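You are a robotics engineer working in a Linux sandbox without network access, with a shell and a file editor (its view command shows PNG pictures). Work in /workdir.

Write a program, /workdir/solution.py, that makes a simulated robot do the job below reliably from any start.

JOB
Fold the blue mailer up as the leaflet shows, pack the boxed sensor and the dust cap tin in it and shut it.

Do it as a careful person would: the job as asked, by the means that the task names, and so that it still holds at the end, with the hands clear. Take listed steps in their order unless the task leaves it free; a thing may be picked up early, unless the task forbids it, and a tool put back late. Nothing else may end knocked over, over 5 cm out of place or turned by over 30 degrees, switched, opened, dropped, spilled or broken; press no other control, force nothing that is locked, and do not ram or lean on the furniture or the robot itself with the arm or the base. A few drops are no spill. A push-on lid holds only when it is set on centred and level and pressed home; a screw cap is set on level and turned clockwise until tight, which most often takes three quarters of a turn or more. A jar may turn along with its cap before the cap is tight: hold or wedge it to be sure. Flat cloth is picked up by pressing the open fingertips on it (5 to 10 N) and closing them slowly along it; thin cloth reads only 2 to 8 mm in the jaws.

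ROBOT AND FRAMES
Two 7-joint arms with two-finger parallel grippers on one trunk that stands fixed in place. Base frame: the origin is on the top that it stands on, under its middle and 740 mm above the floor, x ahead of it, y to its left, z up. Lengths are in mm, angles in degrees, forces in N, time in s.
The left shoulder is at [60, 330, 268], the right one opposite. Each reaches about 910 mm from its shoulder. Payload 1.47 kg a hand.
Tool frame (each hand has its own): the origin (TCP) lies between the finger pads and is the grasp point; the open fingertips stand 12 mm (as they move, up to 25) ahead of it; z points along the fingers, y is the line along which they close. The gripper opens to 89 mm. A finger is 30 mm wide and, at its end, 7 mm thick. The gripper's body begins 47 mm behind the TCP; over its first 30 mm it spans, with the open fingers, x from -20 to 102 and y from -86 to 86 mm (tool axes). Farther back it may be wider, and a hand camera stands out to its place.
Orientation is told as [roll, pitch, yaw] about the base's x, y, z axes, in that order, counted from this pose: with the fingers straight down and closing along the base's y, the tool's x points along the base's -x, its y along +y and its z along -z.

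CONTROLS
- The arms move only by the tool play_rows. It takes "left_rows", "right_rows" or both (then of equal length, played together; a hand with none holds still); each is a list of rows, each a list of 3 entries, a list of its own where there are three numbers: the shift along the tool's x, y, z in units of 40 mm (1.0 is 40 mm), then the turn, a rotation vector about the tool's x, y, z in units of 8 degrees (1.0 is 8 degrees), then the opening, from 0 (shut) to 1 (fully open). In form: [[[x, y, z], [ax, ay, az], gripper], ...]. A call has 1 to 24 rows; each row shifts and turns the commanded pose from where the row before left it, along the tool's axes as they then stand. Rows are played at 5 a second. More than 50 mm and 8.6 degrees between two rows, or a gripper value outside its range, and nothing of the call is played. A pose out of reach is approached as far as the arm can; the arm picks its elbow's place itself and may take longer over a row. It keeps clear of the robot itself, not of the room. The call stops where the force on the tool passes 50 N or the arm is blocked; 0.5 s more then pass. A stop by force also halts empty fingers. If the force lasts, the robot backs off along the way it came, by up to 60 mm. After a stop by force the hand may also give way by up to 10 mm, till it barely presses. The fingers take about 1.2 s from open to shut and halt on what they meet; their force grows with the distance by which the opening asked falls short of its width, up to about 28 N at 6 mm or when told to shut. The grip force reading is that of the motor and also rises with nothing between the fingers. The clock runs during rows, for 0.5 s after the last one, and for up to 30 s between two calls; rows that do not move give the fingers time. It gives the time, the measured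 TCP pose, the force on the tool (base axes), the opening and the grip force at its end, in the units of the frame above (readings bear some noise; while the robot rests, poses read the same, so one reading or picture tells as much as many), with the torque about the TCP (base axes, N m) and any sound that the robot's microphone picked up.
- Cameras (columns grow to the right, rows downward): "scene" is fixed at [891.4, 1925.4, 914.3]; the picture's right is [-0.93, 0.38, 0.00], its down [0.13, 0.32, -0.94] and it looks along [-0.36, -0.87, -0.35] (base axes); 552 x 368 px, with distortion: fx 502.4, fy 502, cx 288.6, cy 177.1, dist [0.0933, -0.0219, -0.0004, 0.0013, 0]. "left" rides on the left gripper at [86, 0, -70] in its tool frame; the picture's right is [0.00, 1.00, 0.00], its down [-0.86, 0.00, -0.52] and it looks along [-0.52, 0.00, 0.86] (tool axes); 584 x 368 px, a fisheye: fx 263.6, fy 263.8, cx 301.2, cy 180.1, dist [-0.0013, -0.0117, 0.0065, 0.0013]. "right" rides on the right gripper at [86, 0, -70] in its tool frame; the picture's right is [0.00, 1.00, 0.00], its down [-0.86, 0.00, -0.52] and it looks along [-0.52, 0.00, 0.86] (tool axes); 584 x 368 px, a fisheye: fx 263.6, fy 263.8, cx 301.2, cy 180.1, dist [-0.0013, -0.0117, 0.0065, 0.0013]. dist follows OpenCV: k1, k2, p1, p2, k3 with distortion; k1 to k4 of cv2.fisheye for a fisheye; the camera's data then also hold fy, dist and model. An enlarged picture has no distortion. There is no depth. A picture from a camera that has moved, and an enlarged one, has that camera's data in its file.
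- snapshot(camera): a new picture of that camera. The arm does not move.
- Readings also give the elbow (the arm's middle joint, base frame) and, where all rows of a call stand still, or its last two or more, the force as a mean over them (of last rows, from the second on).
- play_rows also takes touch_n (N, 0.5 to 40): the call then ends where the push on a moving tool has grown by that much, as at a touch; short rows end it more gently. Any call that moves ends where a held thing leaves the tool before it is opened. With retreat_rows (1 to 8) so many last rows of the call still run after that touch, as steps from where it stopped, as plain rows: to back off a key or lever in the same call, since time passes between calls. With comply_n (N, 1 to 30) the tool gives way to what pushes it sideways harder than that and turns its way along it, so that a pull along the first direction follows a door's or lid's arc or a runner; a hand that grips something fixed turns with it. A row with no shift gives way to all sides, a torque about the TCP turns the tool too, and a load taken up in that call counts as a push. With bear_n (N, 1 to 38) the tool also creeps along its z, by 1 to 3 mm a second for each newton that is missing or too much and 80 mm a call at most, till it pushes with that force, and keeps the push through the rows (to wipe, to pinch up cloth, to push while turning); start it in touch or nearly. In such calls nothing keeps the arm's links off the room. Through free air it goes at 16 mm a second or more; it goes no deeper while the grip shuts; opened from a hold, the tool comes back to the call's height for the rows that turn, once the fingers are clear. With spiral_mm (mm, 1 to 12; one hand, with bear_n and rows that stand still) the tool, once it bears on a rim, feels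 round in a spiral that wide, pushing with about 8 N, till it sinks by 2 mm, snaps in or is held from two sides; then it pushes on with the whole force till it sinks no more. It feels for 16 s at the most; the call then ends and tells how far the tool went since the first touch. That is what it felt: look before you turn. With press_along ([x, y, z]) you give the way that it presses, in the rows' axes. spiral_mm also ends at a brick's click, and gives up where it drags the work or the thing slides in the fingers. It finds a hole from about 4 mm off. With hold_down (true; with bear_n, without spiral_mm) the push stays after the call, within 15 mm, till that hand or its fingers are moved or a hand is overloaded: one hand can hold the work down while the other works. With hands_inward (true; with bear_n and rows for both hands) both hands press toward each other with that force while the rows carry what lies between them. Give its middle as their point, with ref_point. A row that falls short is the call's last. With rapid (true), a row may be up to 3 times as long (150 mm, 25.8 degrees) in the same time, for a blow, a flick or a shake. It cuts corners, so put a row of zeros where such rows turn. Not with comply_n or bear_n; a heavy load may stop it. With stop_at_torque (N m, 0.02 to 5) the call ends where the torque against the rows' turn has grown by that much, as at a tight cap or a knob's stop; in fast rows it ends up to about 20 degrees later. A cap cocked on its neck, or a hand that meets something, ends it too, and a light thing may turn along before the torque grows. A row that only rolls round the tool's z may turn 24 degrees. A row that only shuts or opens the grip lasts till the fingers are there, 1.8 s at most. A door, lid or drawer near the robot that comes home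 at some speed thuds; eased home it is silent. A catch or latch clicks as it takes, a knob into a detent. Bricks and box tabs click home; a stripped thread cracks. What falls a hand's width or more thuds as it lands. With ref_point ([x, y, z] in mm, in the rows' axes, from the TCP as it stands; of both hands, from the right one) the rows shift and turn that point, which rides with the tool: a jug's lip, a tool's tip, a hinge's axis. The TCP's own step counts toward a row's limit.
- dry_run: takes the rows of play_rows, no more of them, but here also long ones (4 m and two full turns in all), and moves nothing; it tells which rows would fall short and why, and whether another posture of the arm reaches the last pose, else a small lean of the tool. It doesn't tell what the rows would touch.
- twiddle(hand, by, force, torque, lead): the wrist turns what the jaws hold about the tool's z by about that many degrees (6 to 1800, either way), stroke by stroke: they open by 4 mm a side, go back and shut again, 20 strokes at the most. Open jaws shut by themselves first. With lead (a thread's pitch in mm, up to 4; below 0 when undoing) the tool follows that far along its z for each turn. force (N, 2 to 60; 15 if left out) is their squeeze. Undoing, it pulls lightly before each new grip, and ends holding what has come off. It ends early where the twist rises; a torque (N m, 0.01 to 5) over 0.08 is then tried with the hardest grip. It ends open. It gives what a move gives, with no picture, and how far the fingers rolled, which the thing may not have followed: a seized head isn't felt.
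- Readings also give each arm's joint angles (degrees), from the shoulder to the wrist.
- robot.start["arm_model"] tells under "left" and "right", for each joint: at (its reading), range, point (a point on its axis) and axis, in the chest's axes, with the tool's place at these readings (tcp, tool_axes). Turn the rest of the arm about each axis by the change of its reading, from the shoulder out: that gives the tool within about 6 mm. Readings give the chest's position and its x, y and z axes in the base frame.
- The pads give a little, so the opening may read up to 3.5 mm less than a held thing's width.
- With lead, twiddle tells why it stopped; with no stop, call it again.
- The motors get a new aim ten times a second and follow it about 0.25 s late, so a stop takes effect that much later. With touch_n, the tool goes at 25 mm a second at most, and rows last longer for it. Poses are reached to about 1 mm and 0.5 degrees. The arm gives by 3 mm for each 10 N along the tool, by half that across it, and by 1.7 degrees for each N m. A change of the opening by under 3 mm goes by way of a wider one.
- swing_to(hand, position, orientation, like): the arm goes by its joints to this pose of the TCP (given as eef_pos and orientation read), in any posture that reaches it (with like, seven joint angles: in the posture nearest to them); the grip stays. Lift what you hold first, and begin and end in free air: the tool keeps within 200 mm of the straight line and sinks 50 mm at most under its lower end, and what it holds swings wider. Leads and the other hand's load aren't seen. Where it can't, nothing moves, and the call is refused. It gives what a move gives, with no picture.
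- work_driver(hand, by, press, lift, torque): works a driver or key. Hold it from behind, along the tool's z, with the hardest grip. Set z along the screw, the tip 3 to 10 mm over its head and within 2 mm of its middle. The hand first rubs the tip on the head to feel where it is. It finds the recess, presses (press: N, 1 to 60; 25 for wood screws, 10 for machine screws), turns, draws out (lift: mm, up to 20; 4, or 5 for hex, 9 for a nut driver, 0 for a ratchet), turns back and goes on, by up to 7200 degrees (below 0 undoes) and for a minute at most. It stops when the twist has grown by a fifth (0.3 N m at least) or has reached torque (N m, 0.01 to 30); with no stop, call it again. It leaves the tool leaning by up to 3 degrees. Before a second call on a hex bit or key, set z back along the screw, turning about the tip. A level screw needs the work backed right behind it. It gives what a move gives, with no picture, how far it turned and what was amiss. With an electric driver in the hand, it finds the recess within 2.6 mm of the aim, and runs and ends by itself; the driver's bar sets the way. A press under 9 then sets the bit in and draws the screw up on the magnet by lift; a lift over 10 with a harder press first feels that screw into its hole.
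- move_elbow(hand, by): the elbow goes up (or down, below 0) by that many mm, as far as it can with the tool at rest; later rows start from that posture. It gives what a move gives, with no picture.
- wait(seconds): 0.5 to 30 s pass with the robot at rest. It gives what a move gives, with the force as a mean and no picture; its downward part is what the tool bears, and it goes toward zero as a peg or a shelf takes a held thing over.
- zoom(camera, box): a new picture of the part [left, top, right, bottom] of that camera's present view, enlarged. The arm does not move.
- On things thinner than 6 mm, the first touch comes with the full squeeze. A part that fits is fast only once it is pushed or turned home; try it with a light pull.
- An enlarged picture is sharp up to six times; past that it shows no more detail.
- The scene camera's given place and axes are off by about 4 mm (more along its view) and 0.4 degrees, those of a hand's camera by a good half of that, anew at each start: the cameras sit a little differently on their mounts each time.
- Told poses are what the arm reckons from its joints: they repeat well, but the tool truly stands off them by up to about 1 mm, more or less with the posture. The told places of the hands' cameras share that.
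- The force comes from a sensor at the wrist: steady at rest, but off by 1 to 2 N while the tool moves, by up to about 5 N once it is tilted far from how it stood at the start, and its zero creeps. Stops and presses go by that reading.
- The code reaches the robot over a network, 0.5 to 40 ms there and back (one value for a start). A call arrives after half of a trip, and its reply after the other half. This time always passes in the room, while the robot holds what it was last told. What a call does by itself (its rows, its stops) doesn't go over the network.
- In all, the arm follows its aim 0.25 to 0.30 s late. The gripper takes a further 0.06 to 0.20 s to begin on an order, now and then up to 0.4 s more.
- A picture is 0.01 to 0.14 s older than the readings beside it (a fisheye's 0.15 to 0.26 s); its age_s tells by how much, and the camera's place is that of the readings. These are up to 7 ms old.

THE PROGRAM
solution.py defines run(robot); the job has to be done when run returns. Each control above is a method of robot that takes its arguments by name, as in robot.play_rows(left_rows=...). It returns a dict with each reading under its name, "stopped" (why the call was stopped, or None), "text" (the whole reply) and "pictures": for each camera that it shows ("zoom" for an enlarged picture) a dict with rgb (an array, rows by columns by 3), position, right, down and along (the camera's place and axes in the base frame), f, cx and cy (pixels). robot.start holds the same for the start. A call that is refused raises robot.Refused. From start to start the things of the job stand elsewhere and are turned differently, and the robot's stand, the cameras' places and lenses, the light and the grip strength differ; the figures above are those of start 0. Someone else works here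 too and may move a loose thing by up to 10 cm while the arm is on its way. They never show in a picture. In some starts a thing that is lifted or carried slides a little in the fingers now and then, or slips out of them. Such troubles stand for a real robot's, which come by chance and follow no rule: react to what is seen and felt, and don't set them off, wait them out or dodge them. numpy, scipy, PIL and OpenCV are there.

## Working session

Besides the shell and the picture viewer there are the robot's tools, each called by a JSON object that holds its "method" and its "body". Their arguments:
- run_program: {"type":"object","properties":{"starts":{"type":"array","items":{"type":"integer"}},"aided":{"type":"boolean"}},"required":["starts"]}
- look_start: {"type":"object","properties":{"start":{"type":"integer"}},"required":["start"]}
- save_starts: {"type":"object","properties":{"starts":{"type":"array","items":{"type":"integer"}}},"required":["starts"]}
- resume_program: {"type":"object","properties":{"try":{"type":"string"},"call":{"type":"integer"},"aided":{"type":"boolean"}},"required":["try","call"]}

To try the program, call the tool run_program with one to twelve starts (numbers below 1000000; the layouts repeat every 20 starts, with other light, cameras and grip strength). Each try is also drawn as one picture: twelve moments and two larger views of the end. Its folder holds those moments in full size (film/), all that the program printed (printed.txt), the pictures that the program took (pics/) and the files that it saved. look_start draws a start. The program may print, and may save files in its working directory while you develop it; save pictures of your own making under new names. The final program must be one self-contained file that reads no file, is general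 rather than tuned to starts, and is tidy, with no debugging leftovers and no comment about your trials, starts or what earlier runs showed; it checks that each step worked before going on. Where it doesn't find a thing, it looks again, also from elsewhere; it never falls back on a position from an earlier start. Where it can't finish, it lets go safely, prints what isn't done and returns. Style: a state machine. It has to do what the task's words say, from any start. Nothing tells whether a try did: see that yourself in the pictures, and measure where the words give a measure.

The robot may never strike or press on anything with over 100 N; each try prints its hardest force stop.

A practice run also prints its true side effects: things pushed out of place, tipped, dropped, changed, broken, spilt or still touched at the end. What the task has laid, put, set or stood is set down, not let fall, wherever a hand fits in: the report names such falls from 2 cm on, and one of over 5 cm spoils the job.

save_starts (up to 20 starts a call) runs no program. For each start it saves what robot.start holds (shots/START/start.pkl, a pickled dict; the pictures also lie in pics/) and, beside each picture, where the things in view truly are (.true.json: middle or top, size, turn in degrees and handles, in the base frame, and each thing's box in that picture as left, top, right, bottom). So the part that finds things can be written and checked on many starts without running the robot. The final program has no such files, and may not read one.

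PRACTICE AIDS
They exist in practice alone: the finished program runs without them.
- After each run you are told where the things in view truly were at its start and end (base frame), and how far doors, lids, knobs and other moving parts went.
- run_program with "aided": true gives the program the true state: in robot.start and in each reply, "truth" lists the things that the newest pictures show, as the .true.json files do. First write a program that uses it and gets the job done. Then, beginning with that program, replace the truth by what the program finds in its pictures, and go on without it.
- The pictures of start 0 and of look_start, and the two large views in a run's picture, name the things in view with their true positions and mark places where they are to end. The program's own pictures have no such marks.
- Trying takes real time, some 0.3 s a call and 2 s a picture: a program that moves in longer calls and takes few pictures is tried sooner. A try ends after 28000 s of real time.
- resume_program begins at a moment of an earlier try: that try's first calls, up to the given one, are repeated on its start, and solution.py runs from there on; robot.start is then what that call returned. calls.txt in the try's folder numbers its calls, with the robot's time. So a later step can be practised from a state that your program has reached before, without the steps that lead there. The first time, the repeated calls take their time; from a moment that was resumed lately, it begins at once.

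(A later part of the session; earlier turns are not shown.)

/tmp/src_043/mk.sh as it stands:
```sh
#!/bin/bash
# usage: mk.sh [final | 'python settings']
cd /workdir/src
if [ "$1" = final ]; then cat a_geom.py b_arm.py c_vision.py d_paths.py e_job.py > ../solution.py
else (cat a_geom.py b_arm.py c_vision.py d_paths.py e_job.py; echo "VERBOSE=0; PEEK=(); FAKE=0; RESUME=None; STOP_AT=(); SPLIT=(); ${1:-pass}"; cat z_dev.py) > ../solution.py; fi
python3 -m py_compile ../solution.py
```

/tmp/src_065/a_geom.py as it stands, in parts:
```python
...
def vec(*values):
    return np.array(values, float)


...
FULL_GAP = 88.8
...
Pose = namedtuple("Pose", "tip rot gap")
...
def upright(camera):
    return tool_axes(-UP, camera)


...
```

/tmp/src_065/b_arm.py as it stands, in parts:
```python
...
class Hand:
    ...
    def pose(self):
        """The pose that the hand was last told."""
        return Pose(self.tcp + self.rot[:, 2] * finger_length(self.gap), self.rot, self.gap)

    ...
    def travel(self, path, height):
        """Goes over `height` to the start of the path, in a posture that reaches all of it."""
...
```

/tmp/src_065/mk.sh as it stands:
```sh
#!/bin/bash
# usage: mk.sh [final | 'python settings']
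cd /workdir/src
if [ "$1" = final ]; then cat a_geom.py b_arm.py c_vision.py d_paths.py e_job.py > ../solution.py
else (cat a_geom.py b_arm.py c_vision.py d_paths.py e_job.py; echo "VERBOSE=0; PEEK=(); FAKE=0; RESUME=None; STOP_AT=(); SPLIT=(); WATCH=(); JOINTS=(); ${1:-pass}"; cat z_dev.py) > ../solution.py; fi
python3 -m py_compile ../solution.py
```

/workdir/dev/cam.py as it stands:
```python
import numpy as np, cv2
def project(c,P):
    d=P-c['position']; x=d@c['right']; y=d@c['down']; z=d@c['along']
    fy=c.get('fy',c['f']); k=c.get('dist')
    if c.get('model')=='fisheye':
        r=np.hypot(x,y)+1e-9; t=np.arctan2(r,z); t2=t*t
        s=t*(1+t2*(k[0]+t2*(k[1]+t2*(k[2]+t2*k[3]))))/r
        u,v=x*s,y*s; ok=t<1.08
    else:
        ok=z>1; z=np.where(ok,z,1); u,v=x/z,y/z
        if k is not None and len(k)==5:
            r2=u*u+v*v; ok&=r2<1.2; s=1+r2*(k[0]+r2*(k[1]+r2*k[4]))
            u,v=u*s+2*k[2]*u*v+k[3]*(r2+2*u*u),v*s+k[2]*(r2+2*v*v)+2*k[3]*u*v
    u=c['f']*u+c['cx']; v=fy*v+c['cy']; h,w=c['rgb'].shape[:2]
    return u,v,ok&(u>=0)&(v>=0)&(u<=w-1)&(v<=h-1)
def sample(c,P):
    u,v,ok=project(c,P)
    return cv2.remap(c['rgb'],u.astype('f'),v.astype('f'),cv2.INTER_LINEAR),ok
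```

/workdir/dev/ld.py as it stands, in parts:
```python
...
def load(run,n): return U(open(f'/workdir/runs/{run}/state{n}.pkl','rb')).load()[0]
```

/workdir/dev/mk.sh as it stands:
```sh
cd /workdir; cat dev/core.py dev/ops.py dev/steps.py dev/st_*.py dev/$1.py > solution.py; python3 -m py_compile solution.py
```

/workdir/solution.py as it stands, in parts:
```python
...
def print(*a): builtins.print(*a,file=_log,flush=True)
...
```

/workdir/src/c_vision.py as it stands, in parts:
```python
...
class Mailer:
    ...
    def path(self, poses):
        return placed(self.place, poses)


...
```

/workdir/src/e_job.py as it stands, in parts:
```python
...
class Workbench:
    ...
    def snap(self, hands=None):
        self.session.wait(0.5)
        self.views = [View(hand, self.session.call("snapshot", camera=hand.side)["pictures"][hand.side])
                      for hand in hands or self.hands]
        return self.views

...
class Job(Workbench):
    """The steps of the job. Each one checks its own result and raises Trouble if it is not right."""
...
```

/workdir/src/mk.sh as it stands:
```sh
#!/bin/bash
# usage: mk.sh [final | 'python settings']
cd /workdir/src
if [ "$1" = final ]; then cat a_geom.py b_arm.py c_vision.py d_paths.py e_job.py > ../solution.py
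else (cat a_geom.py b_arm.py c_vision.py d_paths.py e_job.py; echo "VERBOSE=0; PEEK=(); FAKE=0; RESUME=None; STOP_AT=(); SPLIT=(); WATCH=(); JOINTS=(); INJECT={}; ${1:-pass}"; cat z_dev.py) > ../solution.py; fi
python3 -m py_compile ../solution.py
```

```bash
cd /workdir; sed -n '/== set the front wall/,/== fold the left ears/p' runs/068_start54/log.txt | cut -c1-170 | head -24; sed -n '/== fold the right ears/,/== pack the sensor/p' runs/068_start54/log.txt | cut -c1-170; sed -n '/== make room/,/== raise the front/p' runs/068_start33/log.txt | cut -c1-170; ls runs/068_start54/film; for d in runs/068_*; do grep -h "^  L" $d/log.txt | tail -1 | cut -c1-120; done
```

```text
== set the front wall call137 t179.9 real266
  L9 t181 [224. 109.  66.] err[-0.2  0.9  0.5] ag0.96 o115592 d0.3 
  L10 t191 [224. 110.  66.] err[0.8 1.6 0.5] ag0.96 o40597 d0.5 
  L11 t207 [298.  98. 183.] err[-0.1  1.1 -0.6] ag0.94 o81560 d0.4 f91/89
== raise the back wall call159 t222.8 real333
    STOP 230.3 stopped in row 8 (left hand): the held thing left the tool; the comman raise_back/start_back/move_hold
Could not raise the back wall: the front wall slipped out of the fingers.
    REACH 236.0 withdraw ['right hand out of reach, approached as far as the arm can: row 4 (row 4: the arm is stretched; short by 12.0 mm and 0.0 degrees)'] [array([ 13.
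== raise the back wall call167 t236.0 real350
    REACH 241.3 raise_back/stand_back/travel/travel ['right hand out of reach, approached as far as the arm can: row 2 (row 2: the arm is stretched; short by 36.0 mm and 
  L12 t248 [295.  94. 184.] err[ 0.4 -0.4 -0. ] ag0.99 o20206 d0.4 f83 fe+-7 fe--7
  L13 t248 [295.  94. 184.] err[ 0.4 -0.4  0. ] ag0.99 o20204 d0.4 
  L14 t248 [295.  94. 184.] err[ 0.4 -0.5  0. ] ag0.99 o20204 d0.4 
  L15 t248 [294.  95. 184.] err[ 0.6 -0.8 -0. ] ag0.50 o9714 d0.6 b111 l8 be+-5 be--8
  L16 t248 [295.  94. 184.] err[ 0.4 -0.3 -0. ] ag0.99 o20204 d0.4 b1 l-1 be+-1 be--1
  L17 t248 [295.  94. 184.] err[ 0.4 -0.4 -0. ] ag0.99 o20205 d0.4 
  L18 t252 [295.  94. 184.] err[ 0.4 -0.5 -0. ] ag0.99 o20226 d0.4 
  L19 t257 [294.  94. 184.] err[ 0.9 -0.5 -0.1] ag0.94 o60923 d0.4 f82/80 fe+-7/-6 fe--7/-6
  L20 t265 [299. 100. 184.] err[ 0.4  0.1 -0.3] ag0.95 o82091 d0.4 f92/90
  L21 t305 [294. 103. 180.] err[ 1.9 -1.8  0.4] ag0.81 o93289 d0.6 f85/86 b37/36 be--5/0
  L22 t305 [294. 103. 180.] err[ 1.9 -1.8  0.4] ag0.81 o93322 d0.6 
  L23 t319 [295. 102. 180.] err[ 0.9 -1.2  0.3] ag0.70 o108637 d0.4 b59/65 l4/1 w+0/-10
  L24 t319 [295. 102. 180.] err[ 1.2 -1.2  0.3] ag0.71 o108577 d0.3 
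  L25 t365 [297. 105. 181.] err[-2.3  0.4 -0.6] ag0.62 o53614 d0.6 b33/88 l0/1 be+-1/-13 be--1/-13
== fold the right ears call306 t488.1 real828
  L36 t493 [261.  29. 111.] err[-0.1 -0.3  0.8] ag0.63 o106769 d0.4 f87/90 b87/86 fe-90/90 o-91/90 t-91/92 i-88/87
  L37 t506 [262.  29. 111.] err[-0.5 -0.7  0.7] ag0.83 o60098 d0.3 
  L38 t516 [262. -31.  71.] err[-0.2 -1.4  0.6] ag0.76 o50023 d0.3 f92/90 b83/86
  L39 t544 [261. -30.  71.] err[-0.2  0.2  1.2] ag0.53 o103430 d0.4 fe+90/94 be+90/89
  L40 t544 [259. -30.  71.] err[-0.2  1.7  0.5] ag0.69 o103139 d0.2 
== lock the right wall call340 t544.4 real937
  L41 t585 [263. -29.  71.] err[-0.3 -1.4  0.9] ag0.67 o105331 d0.3 b86/89 l2/-1
  L42 t585 [261. -29.  71.] err[-1.   0.8  0.5] ag0.58 o99771 d0.4 t+80 i+94
  L43 t585 [261. -28.  71.] err[-0.7  1.   0.9] ag0.66 o92705 d0.3 o+92 t+91 i+88
Could not lock the right wall: the side wall's tabs do not hold.
== lock the right wall call371 t592.9 real1042
  L44 t594 [262. -28.  71.] err[-0.6  0.2  0.8] ag0.81 o77633 d0.3 f104/90 fe+90/89 o+-0 t+-0 i+0
  L45 t606 [264. -29.  71.] err[-0.5 -1.9  1. ] ag0.78 o50519 d0.3 f93/90
  L46 t615 [261. -31.  71.] err[-0.5 -1.6  1.1] tilt1 ag0.85 o49933 d0.3 
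    heard 641.9  click, click
== pack the sensor call411 t651.0 real1162
== make room call23 t35.9 real43
  item boxed sensor [ 188. -210.  162.] share0.71 err[ 0.2 -1.8] z10.0 tilt0 
  item boxed sensor [ 294. -283.  180.] share0.73 err[-0.5 -1.6] z10.0 tilt0 
  item dust cap tin [100. -94.   0.] share0.85 err[-0.9 -2.2] z11.0 tilt5 
    STOP 71.7 stopped in row 15 (right hand): the held thing left the tool; the comm clear_table
  item dust cap tin [ 58. -68.   0.] share0.00 err[-207.9  144.4] z9.0 tilt0 in box [-100.2  185.9]
Could not make room: the dust cap tin did not get to its place.
== make room call52 t76.7 real88
  item dust cap tin [ 265. -213.    0.] share0.81 err[-1. -1.] z9.0 tilt0 
  item dust cap tin [ 224. -171.    0.] share0.82 err[-0.9 -1. ] z9.0 tilt0 
  item dust cap tin [ 223. -172.    0.] share0.82 err[-1.6 -1.8] z9.0 tilt0 
  item dust cap tin [ 288. -374.    0.] share0.83 err[-1.  -2.2] z9.0 tilt0 
== raise the front wall call80 t107.9 real124
00_0s.png
01_35s.png
02_70s.png
03_105s.png
04_151s.png
05_221s.png
06_276s.png
07_401s.png
08_559s.png
09_689s.png
10_808s.png
11_932s.png
  L52 t738 [272.  82. 120.] err[-0.8  0.6  0.1] ag0.89 o30595 d0.7 l90/91 t90/88
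  L64 t836 [273.  83. 121.] err[ 1.3 -0.1  0.1] ag0.87 o31752 d0.8 l96/91 t85/89
  L63 t838 [271.  88. 123.] err[2.4 0.7 0.6] ag0.88 o33519 d0.7 l90/90 t84/89
  L65 t873 [272.  83. 121.] err[-1.3 -0.6 -0.2] ag0.91 o34312 d0.8 l90/91 t100/89
  L55 t785 [271.  84. 120.] err[-0.1 -0.9  0.3] ag0.89 o32234 d0.8 f94/89 l91/91 t90/88
  L53 t760 [273.  83. 120.] err[-0.3 -0.5 -0.3] ag0.89 o32544 d0.8 l90/91 t100/89
  L65 t826 [270.  81. 121.] err[-0.9  1.6  0.2] ag0.88 o33548 d0.8 f93/89 l89/91 t100/88
  L63 t775 [272.  83. 120.] err[-0.2 -0.8  0.2] ag0.89 o31134 d0.8 f94/89 l91/91 t84/88
  L55 t783 [273.  84. 121.] err[ 1.7 -0.4  0.4] ag0.91 o32759 d0.7 l90/90 t90/89
  L66 t831 [273.  82. 120.] err[-0.7  0.3  0.1] ag0.90 o30769 d0.8 l90/91 t100/88 w-98/96
  L59 t823 [270.  81. 120.] err[-0.7 -0.1  0. ] ag0.89 o30925 d0.7 l90/90 t90/89
  L70 t929 [271.  83. 121.] err[ 1.9 -1.   0.5] ag0.90 o34141 d0.8 f94/89 l90/91 t100/89
```

```bash
cd /workdir; src/mk.sh final; cp solution.py /workdir/dev/final_068.py; cp -r src /workdir/dev/src_068; python3 - <<'E'
import pickle,numpy as np,cv2
rows=[]
for n in(10,19):
    s=pickle.load(open(f'/workdir/shots/{n}/start.pkl','rb'))
    rows.append(np.hstack([s['pictures'][k]['rgb'] if k!='scene' else cv2.copyMakeBorder(s['pictures'][k]['rgb'],0,0,0,584-s['pictures'][k]['rgb'].shape[1],0) for k in('scene','left','right')]))
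    print(n,s['left_eef_pos'],s['right_eef_pos'],s['pictures']['scene']['position'])
cv2.imwrite('/tmp/a.png',np.vstack(rows)[...,::-1])
E
```

```text
10 [460.7, -42.9, 268.4] [286.9, -441.5, 233.7] [ -47.1  181.6 1026.6]
19 [457.8, 68.7, 243.2] [468.0, -473.7, 235.7] [  17.1  -77.5 1055.3]
```

View /tmp/a.png

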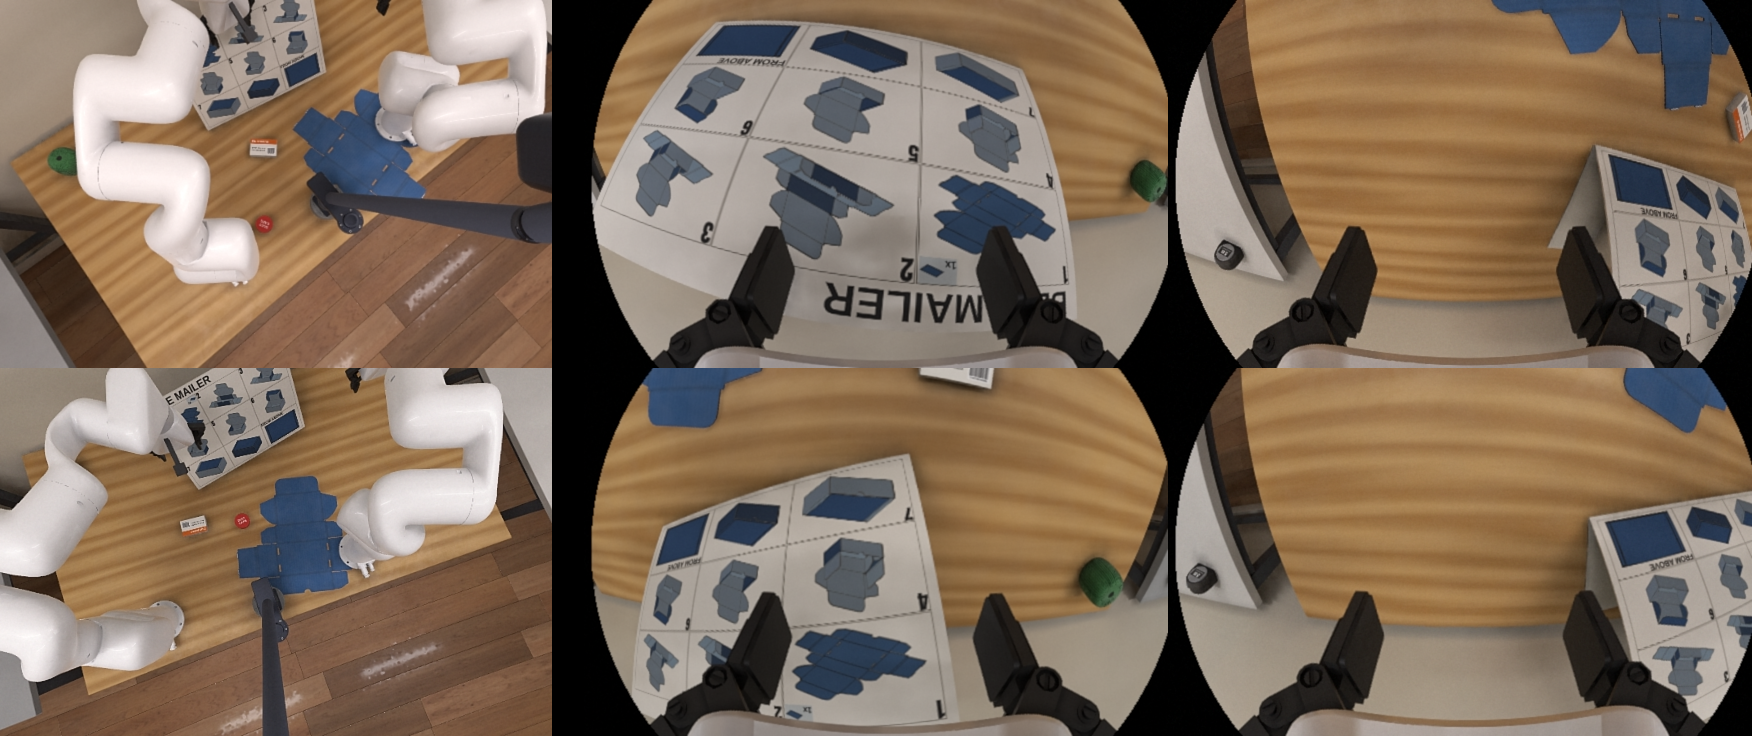

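```bash
cd /workdir; cat > /tmp/m.py <<'E'
import sys,pickle; sys.path.insert(0,'dev')
from cam import *
from scipy.optimize import least_squares
def hit(c,u,v,z):
    f=lambda p:np.array(project(c,np.array([p[0],p[1],z]))[:2])-(u,v)
    return least_squares(f,c['position'][:2]+[50,0]).x.round()
s=pickle.load(open('shots/10/start.pkl','rb'))['pictures']
print('10 green',[ (z,hit(s['left'],1147-584,181,z),hit(s['scene'],63,161,z)) for z in(30,45)])
print('10 far edge',hit(s['right'],1470-1168,299,0),hit(s['left'],1100-584,219,0),'corners',hit(s['scene'],12,163,0),'leaflet',hit(s['scene'],208,129,0),hit(s['scene'],326,72,0),hit(s['right'],1596-1168,146,0),hit(s['right'],1548-1168,246,0))
s=pickle.load(open('shots/19/start.pkl','rb'))['pictures']
print('19 green',[ (z,hit(s['left'],1104-584,582-368,z)) for z in(30,45)],'far edge',hit(s['right'],1470-1168,626-368,0),hit(s['left'],960-584,627-368,0),'leaflet',hit(s['left'],909-584,455-368,0),hit(s['right'],1591-1168,517-368,0))
E
python3 /tmp/m.py
```

```text
10 green [(30, array([564., 519.]), array([575., 513.])), (45, array([555., 491.]), array([566., 508.]))]
10 far edge [ 669. -441.] [683. 441.] corners [677. 636.] leaflet [410. 132.] [ 326. -278.] [ 332. -271.] [ 515. -310.]
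19 green [(30, array([618., 480.])), (45, array([605., 459.]))] far edge [ 722. -473.] [730. 206.] leaflet [433.  98.] [ 517. -308.]
```

```bash
cd /workdir; cat src/a_geom.py src/b_arm.py src/c_vision.py src/d_paths.py src/e_job.py > solution.py; cat >> solution.py <<'E'

import pickle
def run(robot):
    j=Job(robot); out=[]
    def keep(): out.append([(v.hand.side,v.picture,v.tool,v.hand.mount_error) for v in j.snap()])
    for hand in sorted(j.hands, key=lambda hand: hand.sign * hand.pose.tip[1]):
        hand.travel([Pose(vec(280, 230 * hand.sign, 370), upright((-1, 0, 0)), FULL_GAP)], 370)
    keep()
    for hand in j.hands:
        hand.travel([Pose(vec(330, 260 * hand.sign, 360), upright((1, 0, 0)), FULL_GAP)], 350)
    keep()
    pickle.dump(out,open('views.pkl','wb')); print(j.session.reading['t'])
E
```

```text
(no output)
```

{"method": "run_program", "body": {"starts": [10,30,19,39,0,12], "aided": true}}

```text
start 10: the program ran to its end; ended at 24 s after 14 calls; force stops 0; side effects: none; picture: runs/069_start10/film.png
truly, at the start (base frame, mm): blue mailer middle [44.0, -161.0, 2.0], turned -167.0 degrees; boxed sensor middle [250.0, 42.0, 10.0], turned -131.0 degrees; blue mailer inside top [45.0, -165.0, 3.0], turned -167.0 degrees; dust cap tin middle [65.0, 183.0, 9.0], turned 28.0 degrees; leaflet middle [459.0, -83.0, 133.0], turned -101.0 degrees; blue mailer left lid wing middle [178.0, -302.0, 2.0], turned to 0.0 degrees (shut 90.0, open 0.0); blue mailer tuck flap middle [99.0, -400.0, 2.0], turned to -0.0 degrees (shut 90.0, open 0.0); blue mailer lid middle [81.0, -324.0, 2.0], turned to -0.0 degrees (shut 90.0, open 0.0); blue mailer left back ear middle [168.0, -218.0, 2.0], turned to 0.0 degrees (shut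 90.0, open 0.0); blue mailer left inner wall middle [226.0, -120.0, 2.0], turned to 0.0 degrees (shut 90.0, open 0.0); blue mailer back wall middle [63.0, -243.0, 2.0], turned to -0.0 degrees (shut 90.0, open 0.0); blue mailer left wall top middle [193.0, -127.0, 2.0], turned to 0.0 degrees (shut 90.0, open 0.0); blue mailer right lid wing middle [-16.0, -346.0, 2.0], turned to 0.0 degrees (shut 90.0, open 0.0); blue mailer left outer wall middle [160.0, -135.0, 2.0], turned to -0.0 degrees (shut 90.0, open 0.0); blue mailer left front ear middle [132.0, -57.0, 2.0], turned to -0.0 degrees (shut 90.0, open 0.0); blue mailer right back ear middle [-43.0, -266.0, 2.0], turned to 0.0 degrees (shut 90.0, open 0.0)
truly, at the end (base frame, mm): blue mailer middle [44.0, -161.0, 2.0], turned -167.0 degrees; boxed sensor middle [250.0, 42.0, 10.0], turned -131.0 degrees; blue mailer inside top [45.0, -165.0, 3.0], turned -167.0 degrees; dust cap tin middle [65.0, 183.0, 9.0], turned 28.0 degrees; leaflet middle [459.0, -83.0, 133.0], turned -101.0 degrees; blue mailer left lid wing middle [178.0, -302.0, 2.0], turned to 0.0 degrees (shut 90.0, open 0.0); blue mailer left back ear middle [168.0, -218.0, 2.0], turned to 0.0 degrees (shut 90.0, open 0.0); blue mailer left inner wall middle [226.0, -120.0, 2.0], turned to 0.0 degrees (shut 90.0, open 0.0); blue mailer left wall top middle [193.0, -127.0, 2.0], turned to 0.0 degrees (shut 90.0, open 0.0); blue mailer left outer wall middle [160.0, -135.0, 2.0], turned to -0.0 degrees (shut 90.0, open 0.0)
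truly, parts that move: blue mailer left lid wing turns from 90 (shut) to 0 (open) degrees: 0 at the start, 0 to 0 on the way, 0 at the end; blue mailer tuck flap turns from 90 (shut) to 0 (open) degrees: -0 at the start, -0 to -0 on the way, -0 at the end; blue mailer lid turns from 90 (shut) to 0 (open) degrees: -0 at the start, -0 to -0 on the way, -0 at the end; blue mailer left back ear turns from 90 (shut) to 0 (open) degrees: 0 at the start, 0 to 0 on the way, 0 at the end; blue mailer left inner wall turns from 90 (shut) to 0 (open) degrees: 0 at the start, 0 to 0 on the way, 0 at the end; blue mailer back wall turns from 90 (shut) to 0 (open) degrees: -0 at the start, -0 to -0 on the way, -0 at the end; blue mailer left wall top turns from 90 (shut) to 0 (open) degrees: 0 at the start, 0 to 0 on the way, 0 at the end; blue mailer right lid wing turns from 90 (shut) to 0 (open) degrees: 0 at the start, 0 to 0 on the way, 0 at the end
23.8

start 30: the program ran to its end; ended at 20 s after 12 calls; force stops 0; side effects: none; picture: runs/069_start30/film.png
truly, at the start (base frame, mm): blue mailer middle [44.0, -161.0, 2.0], turned -167.0 degrees; boxed sensor middle [250.0, 42.0, 10.0], turned -131.0 degrees; blue mailer inside top [45.0, -165.0, 3.0], turned -167.0 degrees; dust cap tin middle [65.0, 183.0, 9.0], turned 28.0 degrees; leaflet middle [459.0, -83.0, 133.0], turned -101.0 degrees; blue mailer left inner wall middle [226.0, -120.0, 2.0], turned to 0.0 degrees (shut 90.0, open 0.0); blue mailer left wall top middle [193.0, -127.0, 2.0], turned to 0.0 degrees (shut 90.0, open 0.0); blue mailer left lid wing middle [178.0, -302.0, 2.0], turned to 0.0 degrees (shut 90.0, open 0.0); blue mailer left outer wall middle [160.0, -135.0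, 2.0], turned to -0.0 degrees (shut 90.0, open 0.0); blue mailer tuck flap middle [99.0, -400.0, 2.0], turned to -0.0 degrees (shut 90.0, open 0.0); blue mailer left front ear middle [132.0, -57.0, 2.0], turned to -0.0 degrees (shut 90.0, open 0.0); blue mailer left back ear middle [168.0, -218.0, 2.0], turned to 0.0 degrees (shut 90.0, open 0.0)
truly, at the end (base frame, mm): blue mailer middle [44.0, -161.0, 2.0], turned -167.0 degrees; boxed sensor middle [250.0, 42.0, 10.0], turned -131.0 degrees; blue mailer inside top [45.0, -165.0, 3.0], turned -167.0 degrees; dust cap tin middle [65.0, 183.0, 9.0], turned 28.0 degrees; leaflet middle [459.0, -83.0, 133.0], turned -101.0 degrees; blue mailer left lid wing middle [178.0, -302.0, 2.0], turned to 0.0 degrees (shut 90.0, open 0.0); blue mailer left back ear middle [168.0, -218.0, 2.0], turned to 0.0 degrees (shut 90.0, open 0.0); blue mailer left inner wall middle [226.0, -120.0, 2.0], turned to 0.0 degrees (shut 90.0, open 0.0); blue mailer left wall top middle [193.0, -127.0, 2.0], turned to 0.0 degrees (shut 90.0, open 0.0); blue mailer left outer wall middle [160.0, -135.0, 2.0], turned to -0.0 degrees (shut 90.0, open 0.0)
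truly, parts that move: blue mailer left inner wall turns from 90 (shut) to 0 (open) degrees: 0 at the start, 0 to 0 on the way, 0 at the end; blue mailer left wall top turns from 90 (shut) to 0 (open) degrees: 0 at the start, 0 to 0 on the way, 0 at the end; blue mailer left lid wing turns from 90 (shut) to 0 (open) degrees: 0 at the start, 0 to 0 on the way, 0 at the end; blue mailer left outer wall turns from 90 (shut) to 0 (open) degrees: -0 at the start, -0 to -0 on the way, -0 at the end; blue mailer tuck flap turns from 90 (shut) to 0 (open) degrees: -0 at the start, -0 to -0 on the way, -0 at the end; blue mailer left front ear turns from 90 (shut) to 0 (open) degrees: -0 at the start, -0 to -0 on the way, -0 at the end; blue mailer left back ear turns from 90 (shut) to 0 (open) degrees: 0 at the start, 0 to 0 on the way, 0 at the end; blue mailer back wall turns from 90 (shut) to 0 (open) degrees: -0 at the start, -0 to -0 on the way, -0 at the end
19.6

start 19: the program ran to its end; ended at 25 s after 14 calls; force stops 0; side effects: none; picture: runs/069_start19/film.png
truly, at the start (base frame, mm): blue mailer middle [97.0, -155.0, 2.0], turned -104.0 degrees; boxed sensor middle [315.0, 148.0, 10.0], turned 85.0 degrees; blue mailer inside top [101.0, -156.0, 3.0], turned -104.0 degrees; dust cap tin middle [279.0, -5.0, 9.0], turned -85.0 degrees; leaflet middle [567.0, -88.0, 133.0], turned -78.0 degrees; blue mailer left lid wing middle [283.0, -100.0, 2.0], turned to 0.0 degrees (shut 90.0, open 0.0); blue mailer tuck flap middle [334.0, -216.0, 2.0], turned to -0.0 degrees (shut 90.0, open 0.0); blue mailer left back ear middle [204.0, -70.0, 2.0], turned to 0.0 degrees (shut 90.0, open 0.0); blue mailer right lid wing middle [234.0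, -292.0, 2.0], turned to 0.0 degrees (shut 90.0, open 0.0); blue mailer left inner wall middle [143.0, 25.0, 2.0], turned to 0.0 degrees (shut 90.0, open 0.0); blue mailer left wall top middle [135.0, -7.0, 2.0], turned to 0.0 degrees (shut 90.0, open 0.0); blue mailer lid middle [258.0, -196.0, 2.0], turned to -0.0 degrees (shut 90.0, open 0.0); blue mailer left outer wall middle [126.0, -40.0, 2.0], turned to -0.0 degrees (shut 90.0, open 0.0); blue mailer right back ear middle [150.0, -280.0, 2.0], turned to 0.0 degrees (shut 90.0, open 0.0); blue mailer back wall middle [178.0, -176.0, 2.0], turned to -0.0 degrees (shut 90.0, open 0.0)
truly, at the end (base frame, mm): blue mailer middle [97.0, -155.0, 2.0], turned -104.0 degrees; boxed sensor middle [315.0, 148.0, 10.0], turned 85.0 degrees; blue mailer inside top [101.0, -156.0, 3.0], turned -104.0 degrees; dust cap tin middle [279.0, -5.0, 9.0], turned -85.0 degrees; blue mailer tuck flap middle [334.0, -216.0, 2.0], turned to -0.0 degrees (shut 90.0, open 0.0); blue mailer lid middle [258.0, -196.0, 2.0], turned to -0.0 degrees (shut 90.0, open 0.0); blue mailer right lid wing middle [234.0, -292.0, 2.0], turned to 0.0 degrees (shut 90.0, open 0.0); blue mailer left lid wing middle [283.0, -100.0, 2.0], turned to 0.0 degrees (shut 90.0, open 0.0); leaflet middle [567.0, -88.0, 133.0], turned -78.0 degrees; blue mailer back wall middle [178.0, -176.0, 2.0], turned to -0.0 degrees (shut 90.0, open 0.0); blue mailer right back ear middle [150.0, -280.0, 2.0], turned to 0.0 degrees (shut 90.0, open 0.0); blue mailer left back ear middle [204.0, -70.0, 2.0], turned to 0.0 degrees (shut 90.0, open 0.0)
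truly, parts that move: blue mailer left lid wing turns from 90 (shut) to 0 (open) degrees: 0 at the start, 0 to 0 on the way, 0 at the end; blue mailer tuck flap turns from 90 (shut) to 0 (open) degrees: -0 at the start, -0 to -0 on the way, -0 at the end; blue mailer left back ear turns from 90 (shut) to 0 (open) degrees: 0 at the start, 0 to 0 on the way, 0 at the end; blue mailer right lid wing turns from 90 (shut) to 0 (open) degrees: 0 at the start, 0 to 0 on the way, 0 at the end; blue mailer left inner wall turns from 90 (shut) to 0 (open) degrees: 0 at the start, 0 to 0 on the way, 0 at the end; blue mailer left wall top turns from 90 (shut) to 0 (open) degrees: 0 at the start, 0 to 0 on the way, 0 at the end; blue mailer lid turns from 90 (shut) to 0 (open) degrees: -0 at the start, -0 to -0 on the way, -0 at the end; blue mailer left outer wall turns from 90 (shut) to 0 (open) degrees: -0 at the start, -0 to -0 on the way, -0 at the end
24.6

start 39: the program ran to its end; ended at 24 s after 14 calls; force stops 0; side effects: none; picture: runs/069_start39/film.png
truly, at the start (base frame, mm): blue mailer middle [97.0, -155.0, 2.0], turned -104.0 degrees; boxed sensor middle [315.0, 148.0, 10.0], turned 85.0 degrees; blue mailer inside top [101.0, -156.0, 3.0], turned -104.0 degrees; dust cap tin middle [279.0, -5.0, 9.0], turned -85.0 degrees; leaflet middle [567.0, -88.0, 133.0], turned -78.0 degrees; blue mailer left lid wing middle [283.0, -100.0, 2.0], turned to 0.0 degrees (shut 90.0, open 0.0); blue mailer right lid wing middle [234.0, -293.0, 2.0], turned to 0.0 degrees (shut 90.0, open 0.0); blue mailer tuck flap middle [334.0, -216.0, 2.0], turned to -0.0 degrees (shut 90.0, open 0.0); blue mailer left back ear middle [204.0, -70.0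, 2.0], turned to 0.0 degrees (shut 90.0, open 0.0); blue mailer lid middle [258.0, -196.0, 2.0], turned to -0.0 degrees (shut 90.0, open 0.0); blue mailer right back ear middle [150.0, -281.0, 2.0], turned to 0.0 degrees (shut 90.0, open 0.0)
truly, at the end (base frame, mm): blue mailer middle [97.0, -155.0, 2.0], turned -104.0 degrees; boxed sensor middle [315.0, 148.0, 10.0], turned 85.0 degrees; blue mailer inside top [101.0, -156.0, 3.0], turned -104.0 degrees; dust cap tin middle [279.0, -5.0, 9.0], turned -85.0 degrees; blue mailer tuck flap middle [334.0, -216.0, 2.0], turned to -0.0 degrees (shut 90.0, open 0.0); blue mailer lid middle [258.0, -196.0, 2.0], turned to -0.0 degrees (shut 90.0, open 0.0); blue mailer right lid wing middle [234.0, -293.0, 2.0], turned to 0.0 degrees (shut 90.0, open 0.0); blue mailer left lid wing middle [283.0, -100.0, 2.0], turned to 0.0 degrees (shut 90.0, open 0.0); leaflet middle [567.0, -88.0, 133.0], turned -78.0 degrees; blue mailer back wall middle [178.0, -176.0, 2.0], turned to -0.0 degrees (shut 90.0, open 0.0); blue mailer right back ear middle [150.0, -281.0, 2.0], turned to 0.0 degrees (shut 90.0, open 0.0); blue mailer left back ear middle [204.0, -70.0, 2.0], turned to 0.0 degrees (shut 90.0, open 0.0)
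truly, parts that move: blue mailer left lid wing turns from 90 (shut) to 0 (open) degrees: 0 at the start, 0 to 0 on the way, 0 at the end; blue mailer right lid wing turns from 90 (shut) to 0 (open) degrees: 0 at the start, 0 to 0 on the way, 0 at the end; blue mailer tuck flap turns from 90 (shut) to 0 (open) degrees: -0 at the start, -0 to -0 on the way, -0 at the end; blue mailer left back ear turns from 90 (shut) to 0 (open) degrees: 0 at the start, 0 to 0 on the way, 0 at the end; blue mailer lid turns from 90 (shut) to 0 (open) degrees: -0 at the start, -0 to -0 on the way, -0 at the end; blue mailer right back ear turns from 90 (shut) to 0 (open) degrees: 0 at the start, 0 to 0 on the way, 0 at the end; blue mailer back wall turns from 90 (shut) to 0 (open) degrees: -0 at the start, -0 to -0 on the way, -0 at the end; blue mailer right outer wall turns from 90 (shut) to 0 (open) degrees: -0 at the start, -0 to -0 on the way, -0 at the end
23.6

start 0: the program ran to its end; ended at 23 s after 15 calls; force stops 0; side effects: none; picture: runs/069_start0/film.png
truly, at the start (base frame, mm): blue mailer middle [199.0, 81.0, 2.0], turned 126.0 degrees; boxed sensor middle [225.0, -218.0, 10.0], turned -41.0 degrees; blue mailer inside top [196.0, 79.0, 3.0], turned 126.0 degrees; dust cap tin middle [240.0, -320.0, 9.0], turned -59.0 degrees; blue mailer left front ear middle [330.0, 42.0, 2.0], turned to -0.0 degrees (shut 90.0, open 0.0); blue mailer left wall top middle [289.0, -42.0, 2.0], turned to 0.0 degrees (shut 90.0, open 0.0); blue mailer left outer wall middle [269.0, -15.0, 2.0], turned to -0.0 degrees (shut 90.0, open 0.0); blue mailer left inner wall middle [309.0, -69.0, 2.0], turned to 0.0 degrees (shut 90.0, open 0.0); blue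 mailer front wall middle [267.0, 131.0, 2.0], turned to 0.0 degrees (shut 90.0, open 0.0); blue mailer left back ear middle [196.0, -55.0, 2.0], turned to 0.0 degrees (shut 90.0, open 0.0); blue mailer back wall middle [131.0, 32.0, 2.0], turned to -0.0 degrees (shut 90.0, open 0.0); blue mailer right front ear middle [202.0, 218.0, 2.0], turned to -0.0 degrees (shut 90.0, open 0.0); blue mailer right outer wall middle [129.0, 178.0, 2.0], turned to -0.0 degrees (shut 90.0, open 0.0); blue mailer left lid wing middle [123.0, -97.0, 2.0], turned to 0.0 degrees (shut 90.0, open 0.0); blue mailer right wall top middle [110.0, 205.0, 2.0], turned to 0.0 degrees (shut 90.0, open 0.0); blue mailer lid middle [65.0, -16.0, 2.0], turned to -0.0 degrees (shut 90.0, open 0.0)
truly, at the end (base frame, mm): blue mailer middle [199.0, 81.0, 2.0], turned 126.0 degrees; boxed sensor middle [225.0, -218.0, 10.0], turned -41.0 degrees; blue mailer inside top [196.0, 79.0, 3.0], turned 126.0 degrees; dust cap tin middle [240.0, -320.0, 9.0], turned -59.0 degrees; blue mailer right front ear middle [202.0, 218.0, 2.0], turned to -0.0 degrees (shut 90.0, open 0.0); blue mailer front wall middle [267.0, 131.0, 2.0], turned to 0.0 degrees (shut 90.0, open 0.0); blue mailer left inner wall middle [309.0, -69.0, 2.0], turned to 0.0 degrees (shut 90.0, open 0.0); blue mailer right outer wall middle [129.0, 178.0, 2.0], turned to -0.0 degrees (shut 90.0, open 0.0); blue mailer left front ear middle [330.0, 42.0, 2.0], turned to -0.0 degrees (shut 90.0, open 0.0); blue mailer left wall top middle [289.0, -42.0, 2.0], turned to 0.0 degrees (shut 90.0, open 0.0); blue mailer right wall top middle [110.0, 205.0, 2.0], turned to 0.0 degrees (shut 90.0, open 0.0); blue mailer right inner wall middle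 [90.0, 232.0, 2.0], turned to 0.0 degrees (shut 90.0, open 0.0); blue mailer left back ear middle [196.0, -55.0, 2.0], turned to 0.0 degrees (shut 90.0, open 0.0); blue mailer left outer wall middle [269.0, -15.0, 2.0], turned to -0.0 degrees (shut 90.0, open 0.0)
truly, parts that move: blue mailer left front ear turns from 90 (shut) to 0 (open) degrees: -0 at the start, -0 to -0 on the way, -0 at the end; blue mailer left wall top turns from 90 (shut) to 0 (open) degrees: 0 at the start, 0 to 0 on the way, 0 at the end; blue mailer left outer wall turns from 90 (shut) to 0 (open) degrees: -0 at the start, -0 to -0 on the way, -0 at the end; blue mailer left inner wall turns from 90 (shut) to 0 (open) degrees: 0 at the start, 0 to 0 on the way, 0 at the end; blue mailer front wall turns from 90 (shut) to 0 (open) degrees: 0 at the start, 0 to 0 on the way, 0 at the end; blue mailer left back ear turns from 90 (shut) to 0 (open) degrees: 0 at the start, 0 to 0 on the way, 0 at the end; blue mailer back wall turns from 90 (shut) to 0 (open) degrees: -0 at the start, -0 to -0 on the way, -0 at the end; blue mailer right front ear turns from 90 (shut) to 0 (open) degrees: -0 at the start, -0 to -0 on the way, -0 at the end
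23.1

start 12: the program ran to its end; ended at 24 s after 13 calls; force stops 0; side effects: none; picture: runs/069_start12/film.png
truly, at the start (base frame, mm): blue mailer middle [272.0, 335.0, 2.0], turned 100.0 degrees; boxed sensor middle [227.0, -124.0, 10.0], turned 170.0 degrees; blue mailer inside top [268.0, 334.0, 3.0], turned 100.0 degrees; dust cap tin middle [258.0, -5.0, 9.0], turned 157.0 degrees; blue mailer right front ear middle [335.0, 456.0, 2.0], turned to -0.0 degrees (shut 90.0, open 0.0); blue mailer right wall top middle [246.0, 486.0, 2.0], turned to 0.0 degrees (shut 90.0, open 0.0); blue mailer right inner wall middle [240.0, 518.0, 2.0], turned to 0.0 degrees (shut 90.0, open 0.0); blue mailer right outer wall middle [252.0, 452.0, 2.0], turned to -0.0 degrees (shut 90.0, open 0.0); blue mailer front wall middle [354.0, 349.0, 2.0], turned to 0.0 degrees (shut 90.0, open 0.0); blue mailer left inner wall middle [304.0, 151.0, 2.0], turned to 0.0 degrees (shut 90.0, open 0.0); blue mailer right back ear middle [172.0, 428.0, 2.0], turned to 0.0 degrees (shut 90.0, open 0.0); blue mailer left wall top middle [298.0, 184.0, 2.0], turned to 0.0 degrees (shut 90.0, open 0.0); blue mailer left front ear middle [372.0, 242.0, 2.0], turned to -0.0 degrees (shut 90.0, open 0.0); blue mailer left outer wall middle [292.0, 218.0, 2.0], turned to -0.0 degrees (shut 90.0, open 0.0); blue mailer back wall middle [189.0, 321.0, 2.0], turned to -0.0 degrees (shut 90.0, open 0.0)
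truly, at the end (base frame, mm): blue mailer middle [272.0, 335.0, 2.0], turned 100.0 degrees; boxed sensor middle [227.0, -124.0, 10.0], turned 170.0 degrees; blue mailer inside top [268.0, 334.0, 3.0], turned 100.0 degrees; dust cap tin middle [258.0, -5.0, 9.0], turned 157.0 degrees; blue mailer left front ear middle [372.0, 242.0, 2.0], turned to -0.0 degrees (shut 90.0, open 0.0); blue mailer left outer wall middle [292.0, 218.0, 2.0], turned to -0.0 degrees (shut 90.0, open 0.0); blue mailer left wall top middle [298.0, 184.0, 2.0], turned to 0.0 degrees (shut 90.0, open 0.0); blue mailer front wall middle [354.0, 349.0, 2.0], turned to 0.0 degrees (shut 90.0, open 0.0); blue mailer left inner wall middle [304.0, 151.0, 2.0], turned to 0.0 degrees (shut 90.0, open 0.0); blue mailer left back ear middle [209.0, 214.0, 2.0], turned to 0.0 degrees (shut 90.0, open 0.0); blue mailer back wall middle [189.0, 321.0, 2.0], turned to -0.0 degrees (shut 90.0, open 0.0); blue mailer right front ear middle [335.0, 456.0, 2.0], turned to -0.0 degrees (shut 90.0, open 0.0); blue mailer right outer wall middle [252.0, 452.0, 2.0], turned to -0.0 degrees (shut 90.0, open 0.0); blue mailer left lid wing middle [124.0, 209.0, 2.0], turned to 0.0 degrees (shut 90.0, open 0.0); blue mailer lid middle [108.0, 307.0, 2.0], turned to -0.0 degrees (shut 90.0, open 0.0); blue mailer right back ear middle [172.0, 428.0, 2.0], turned to 0.0 degrees (shut 90.0, open 0.0)
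truly, parts that move: blue mailer right front ear turns from 90 (shut) to 0 (open) degrees: -0 at the start, -0 to -0 on the way, -0 at the end; blue mailer right wall top turns from 90 (shut) to 0 (open) degrees: 0 at the start, 0 to 0 on the way, 0 at the end; blue mailer right inner wall turns from 90 (shut) to 0 (open) degrees: 0 at the start, 0 to 0 on the way, 0 at the end; blue mailer right outer wall turns from 90 (shut) to 0 (open) degrees: -0 at the start, -0 to -0 on the way, -0 at the end; blue mailer front wall turns from 90 (shut) to 0 (open) degrees: 0 at the start, 0 to 0 on the way, 0 at the end; blue mailer left inner wall turns from 90 (shut) to 0 (open) degrees: 0 at the start, 0 to 0 on the way, 0 at the end; blue mailer right back ear turns from 90 (shut) to 0 (open) degrees: 0 at the start, 0 to 0 on the way, 0 at the end; blue mailer left wall top turns from 90 (shut) to 0 (open) degrees: 0 at the start, 0 to 0 on the way, 0 at the end
23.8
```

```bash
cd /workdir; ls; wc -l src/*.py; cat src/mk.sh; ls dev | head -80; ls runs | tail -20
```

```text
__pycache__
dev
log.txt
pics
runs
shots
solution.py
src
start0
   158 src/a_geom.py
   304 src/b_arm.py
   344 src/c_vision.py
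   264 src/d_paths.py
   876 src/e_job.py
    24 src/x1.py
   115 src/z_dev.py
  2085 total
#!/bin/bash
# usage: mk.sh [final | 'python settings']
cd /workdir/src
if [ "$1" = final ]; then cat a_geom.py b_arm.py c_vision.py d_paths.py e_job.py > ../solution.py
else (cat a_geom.py b_arm.py c_vision.py d_paths.py e_job.py; echo "VERBOSE=0; PEEK=(); FAKE=0; RESUME=None; STOP_AT=(); SPLIT=(); WATCH=(); JOINTS=(); INJECT={}; ${1:-pass}"; cat z_dev.py) > ../solution.py; fi
python3 -m py_compile ../solution.py
brief.sh
cam.py
core.py
e1.py
e10.py
e11.py
e12.py
e13.py
e14.py
e15.py
e16.py
e2.py
e3.py
e4.py
e5.py
e6.py
e7.py
e8.py
e9.py
fake.py
fake2.py
final_068.py
g1.py
g2.py
g3.py
geo.py
gripview.py
kin.py
kin0.py
ld.py
lib0.py
log.sh
mk.sh
ops.py
ortho_all.py
outline.py
ov.py
s1.py
s2.py
s3.py
scan.py
src_068
st10.py
st10b.py
st_back.py
st_hold.py
st_items.py
st_lid.py
st_side.py
steps.py
sub.py
t.py
vt.py
ws.py
066_start34
067_start10
068_start20
068_start26
068_start31
068_start33
068_start36
068_start38
068_start41
068_start43
068_start48
068_start49
068_start52
068_start54
069_start0
069_start10
069_start12
069_start19
069_start30
069_start39
```

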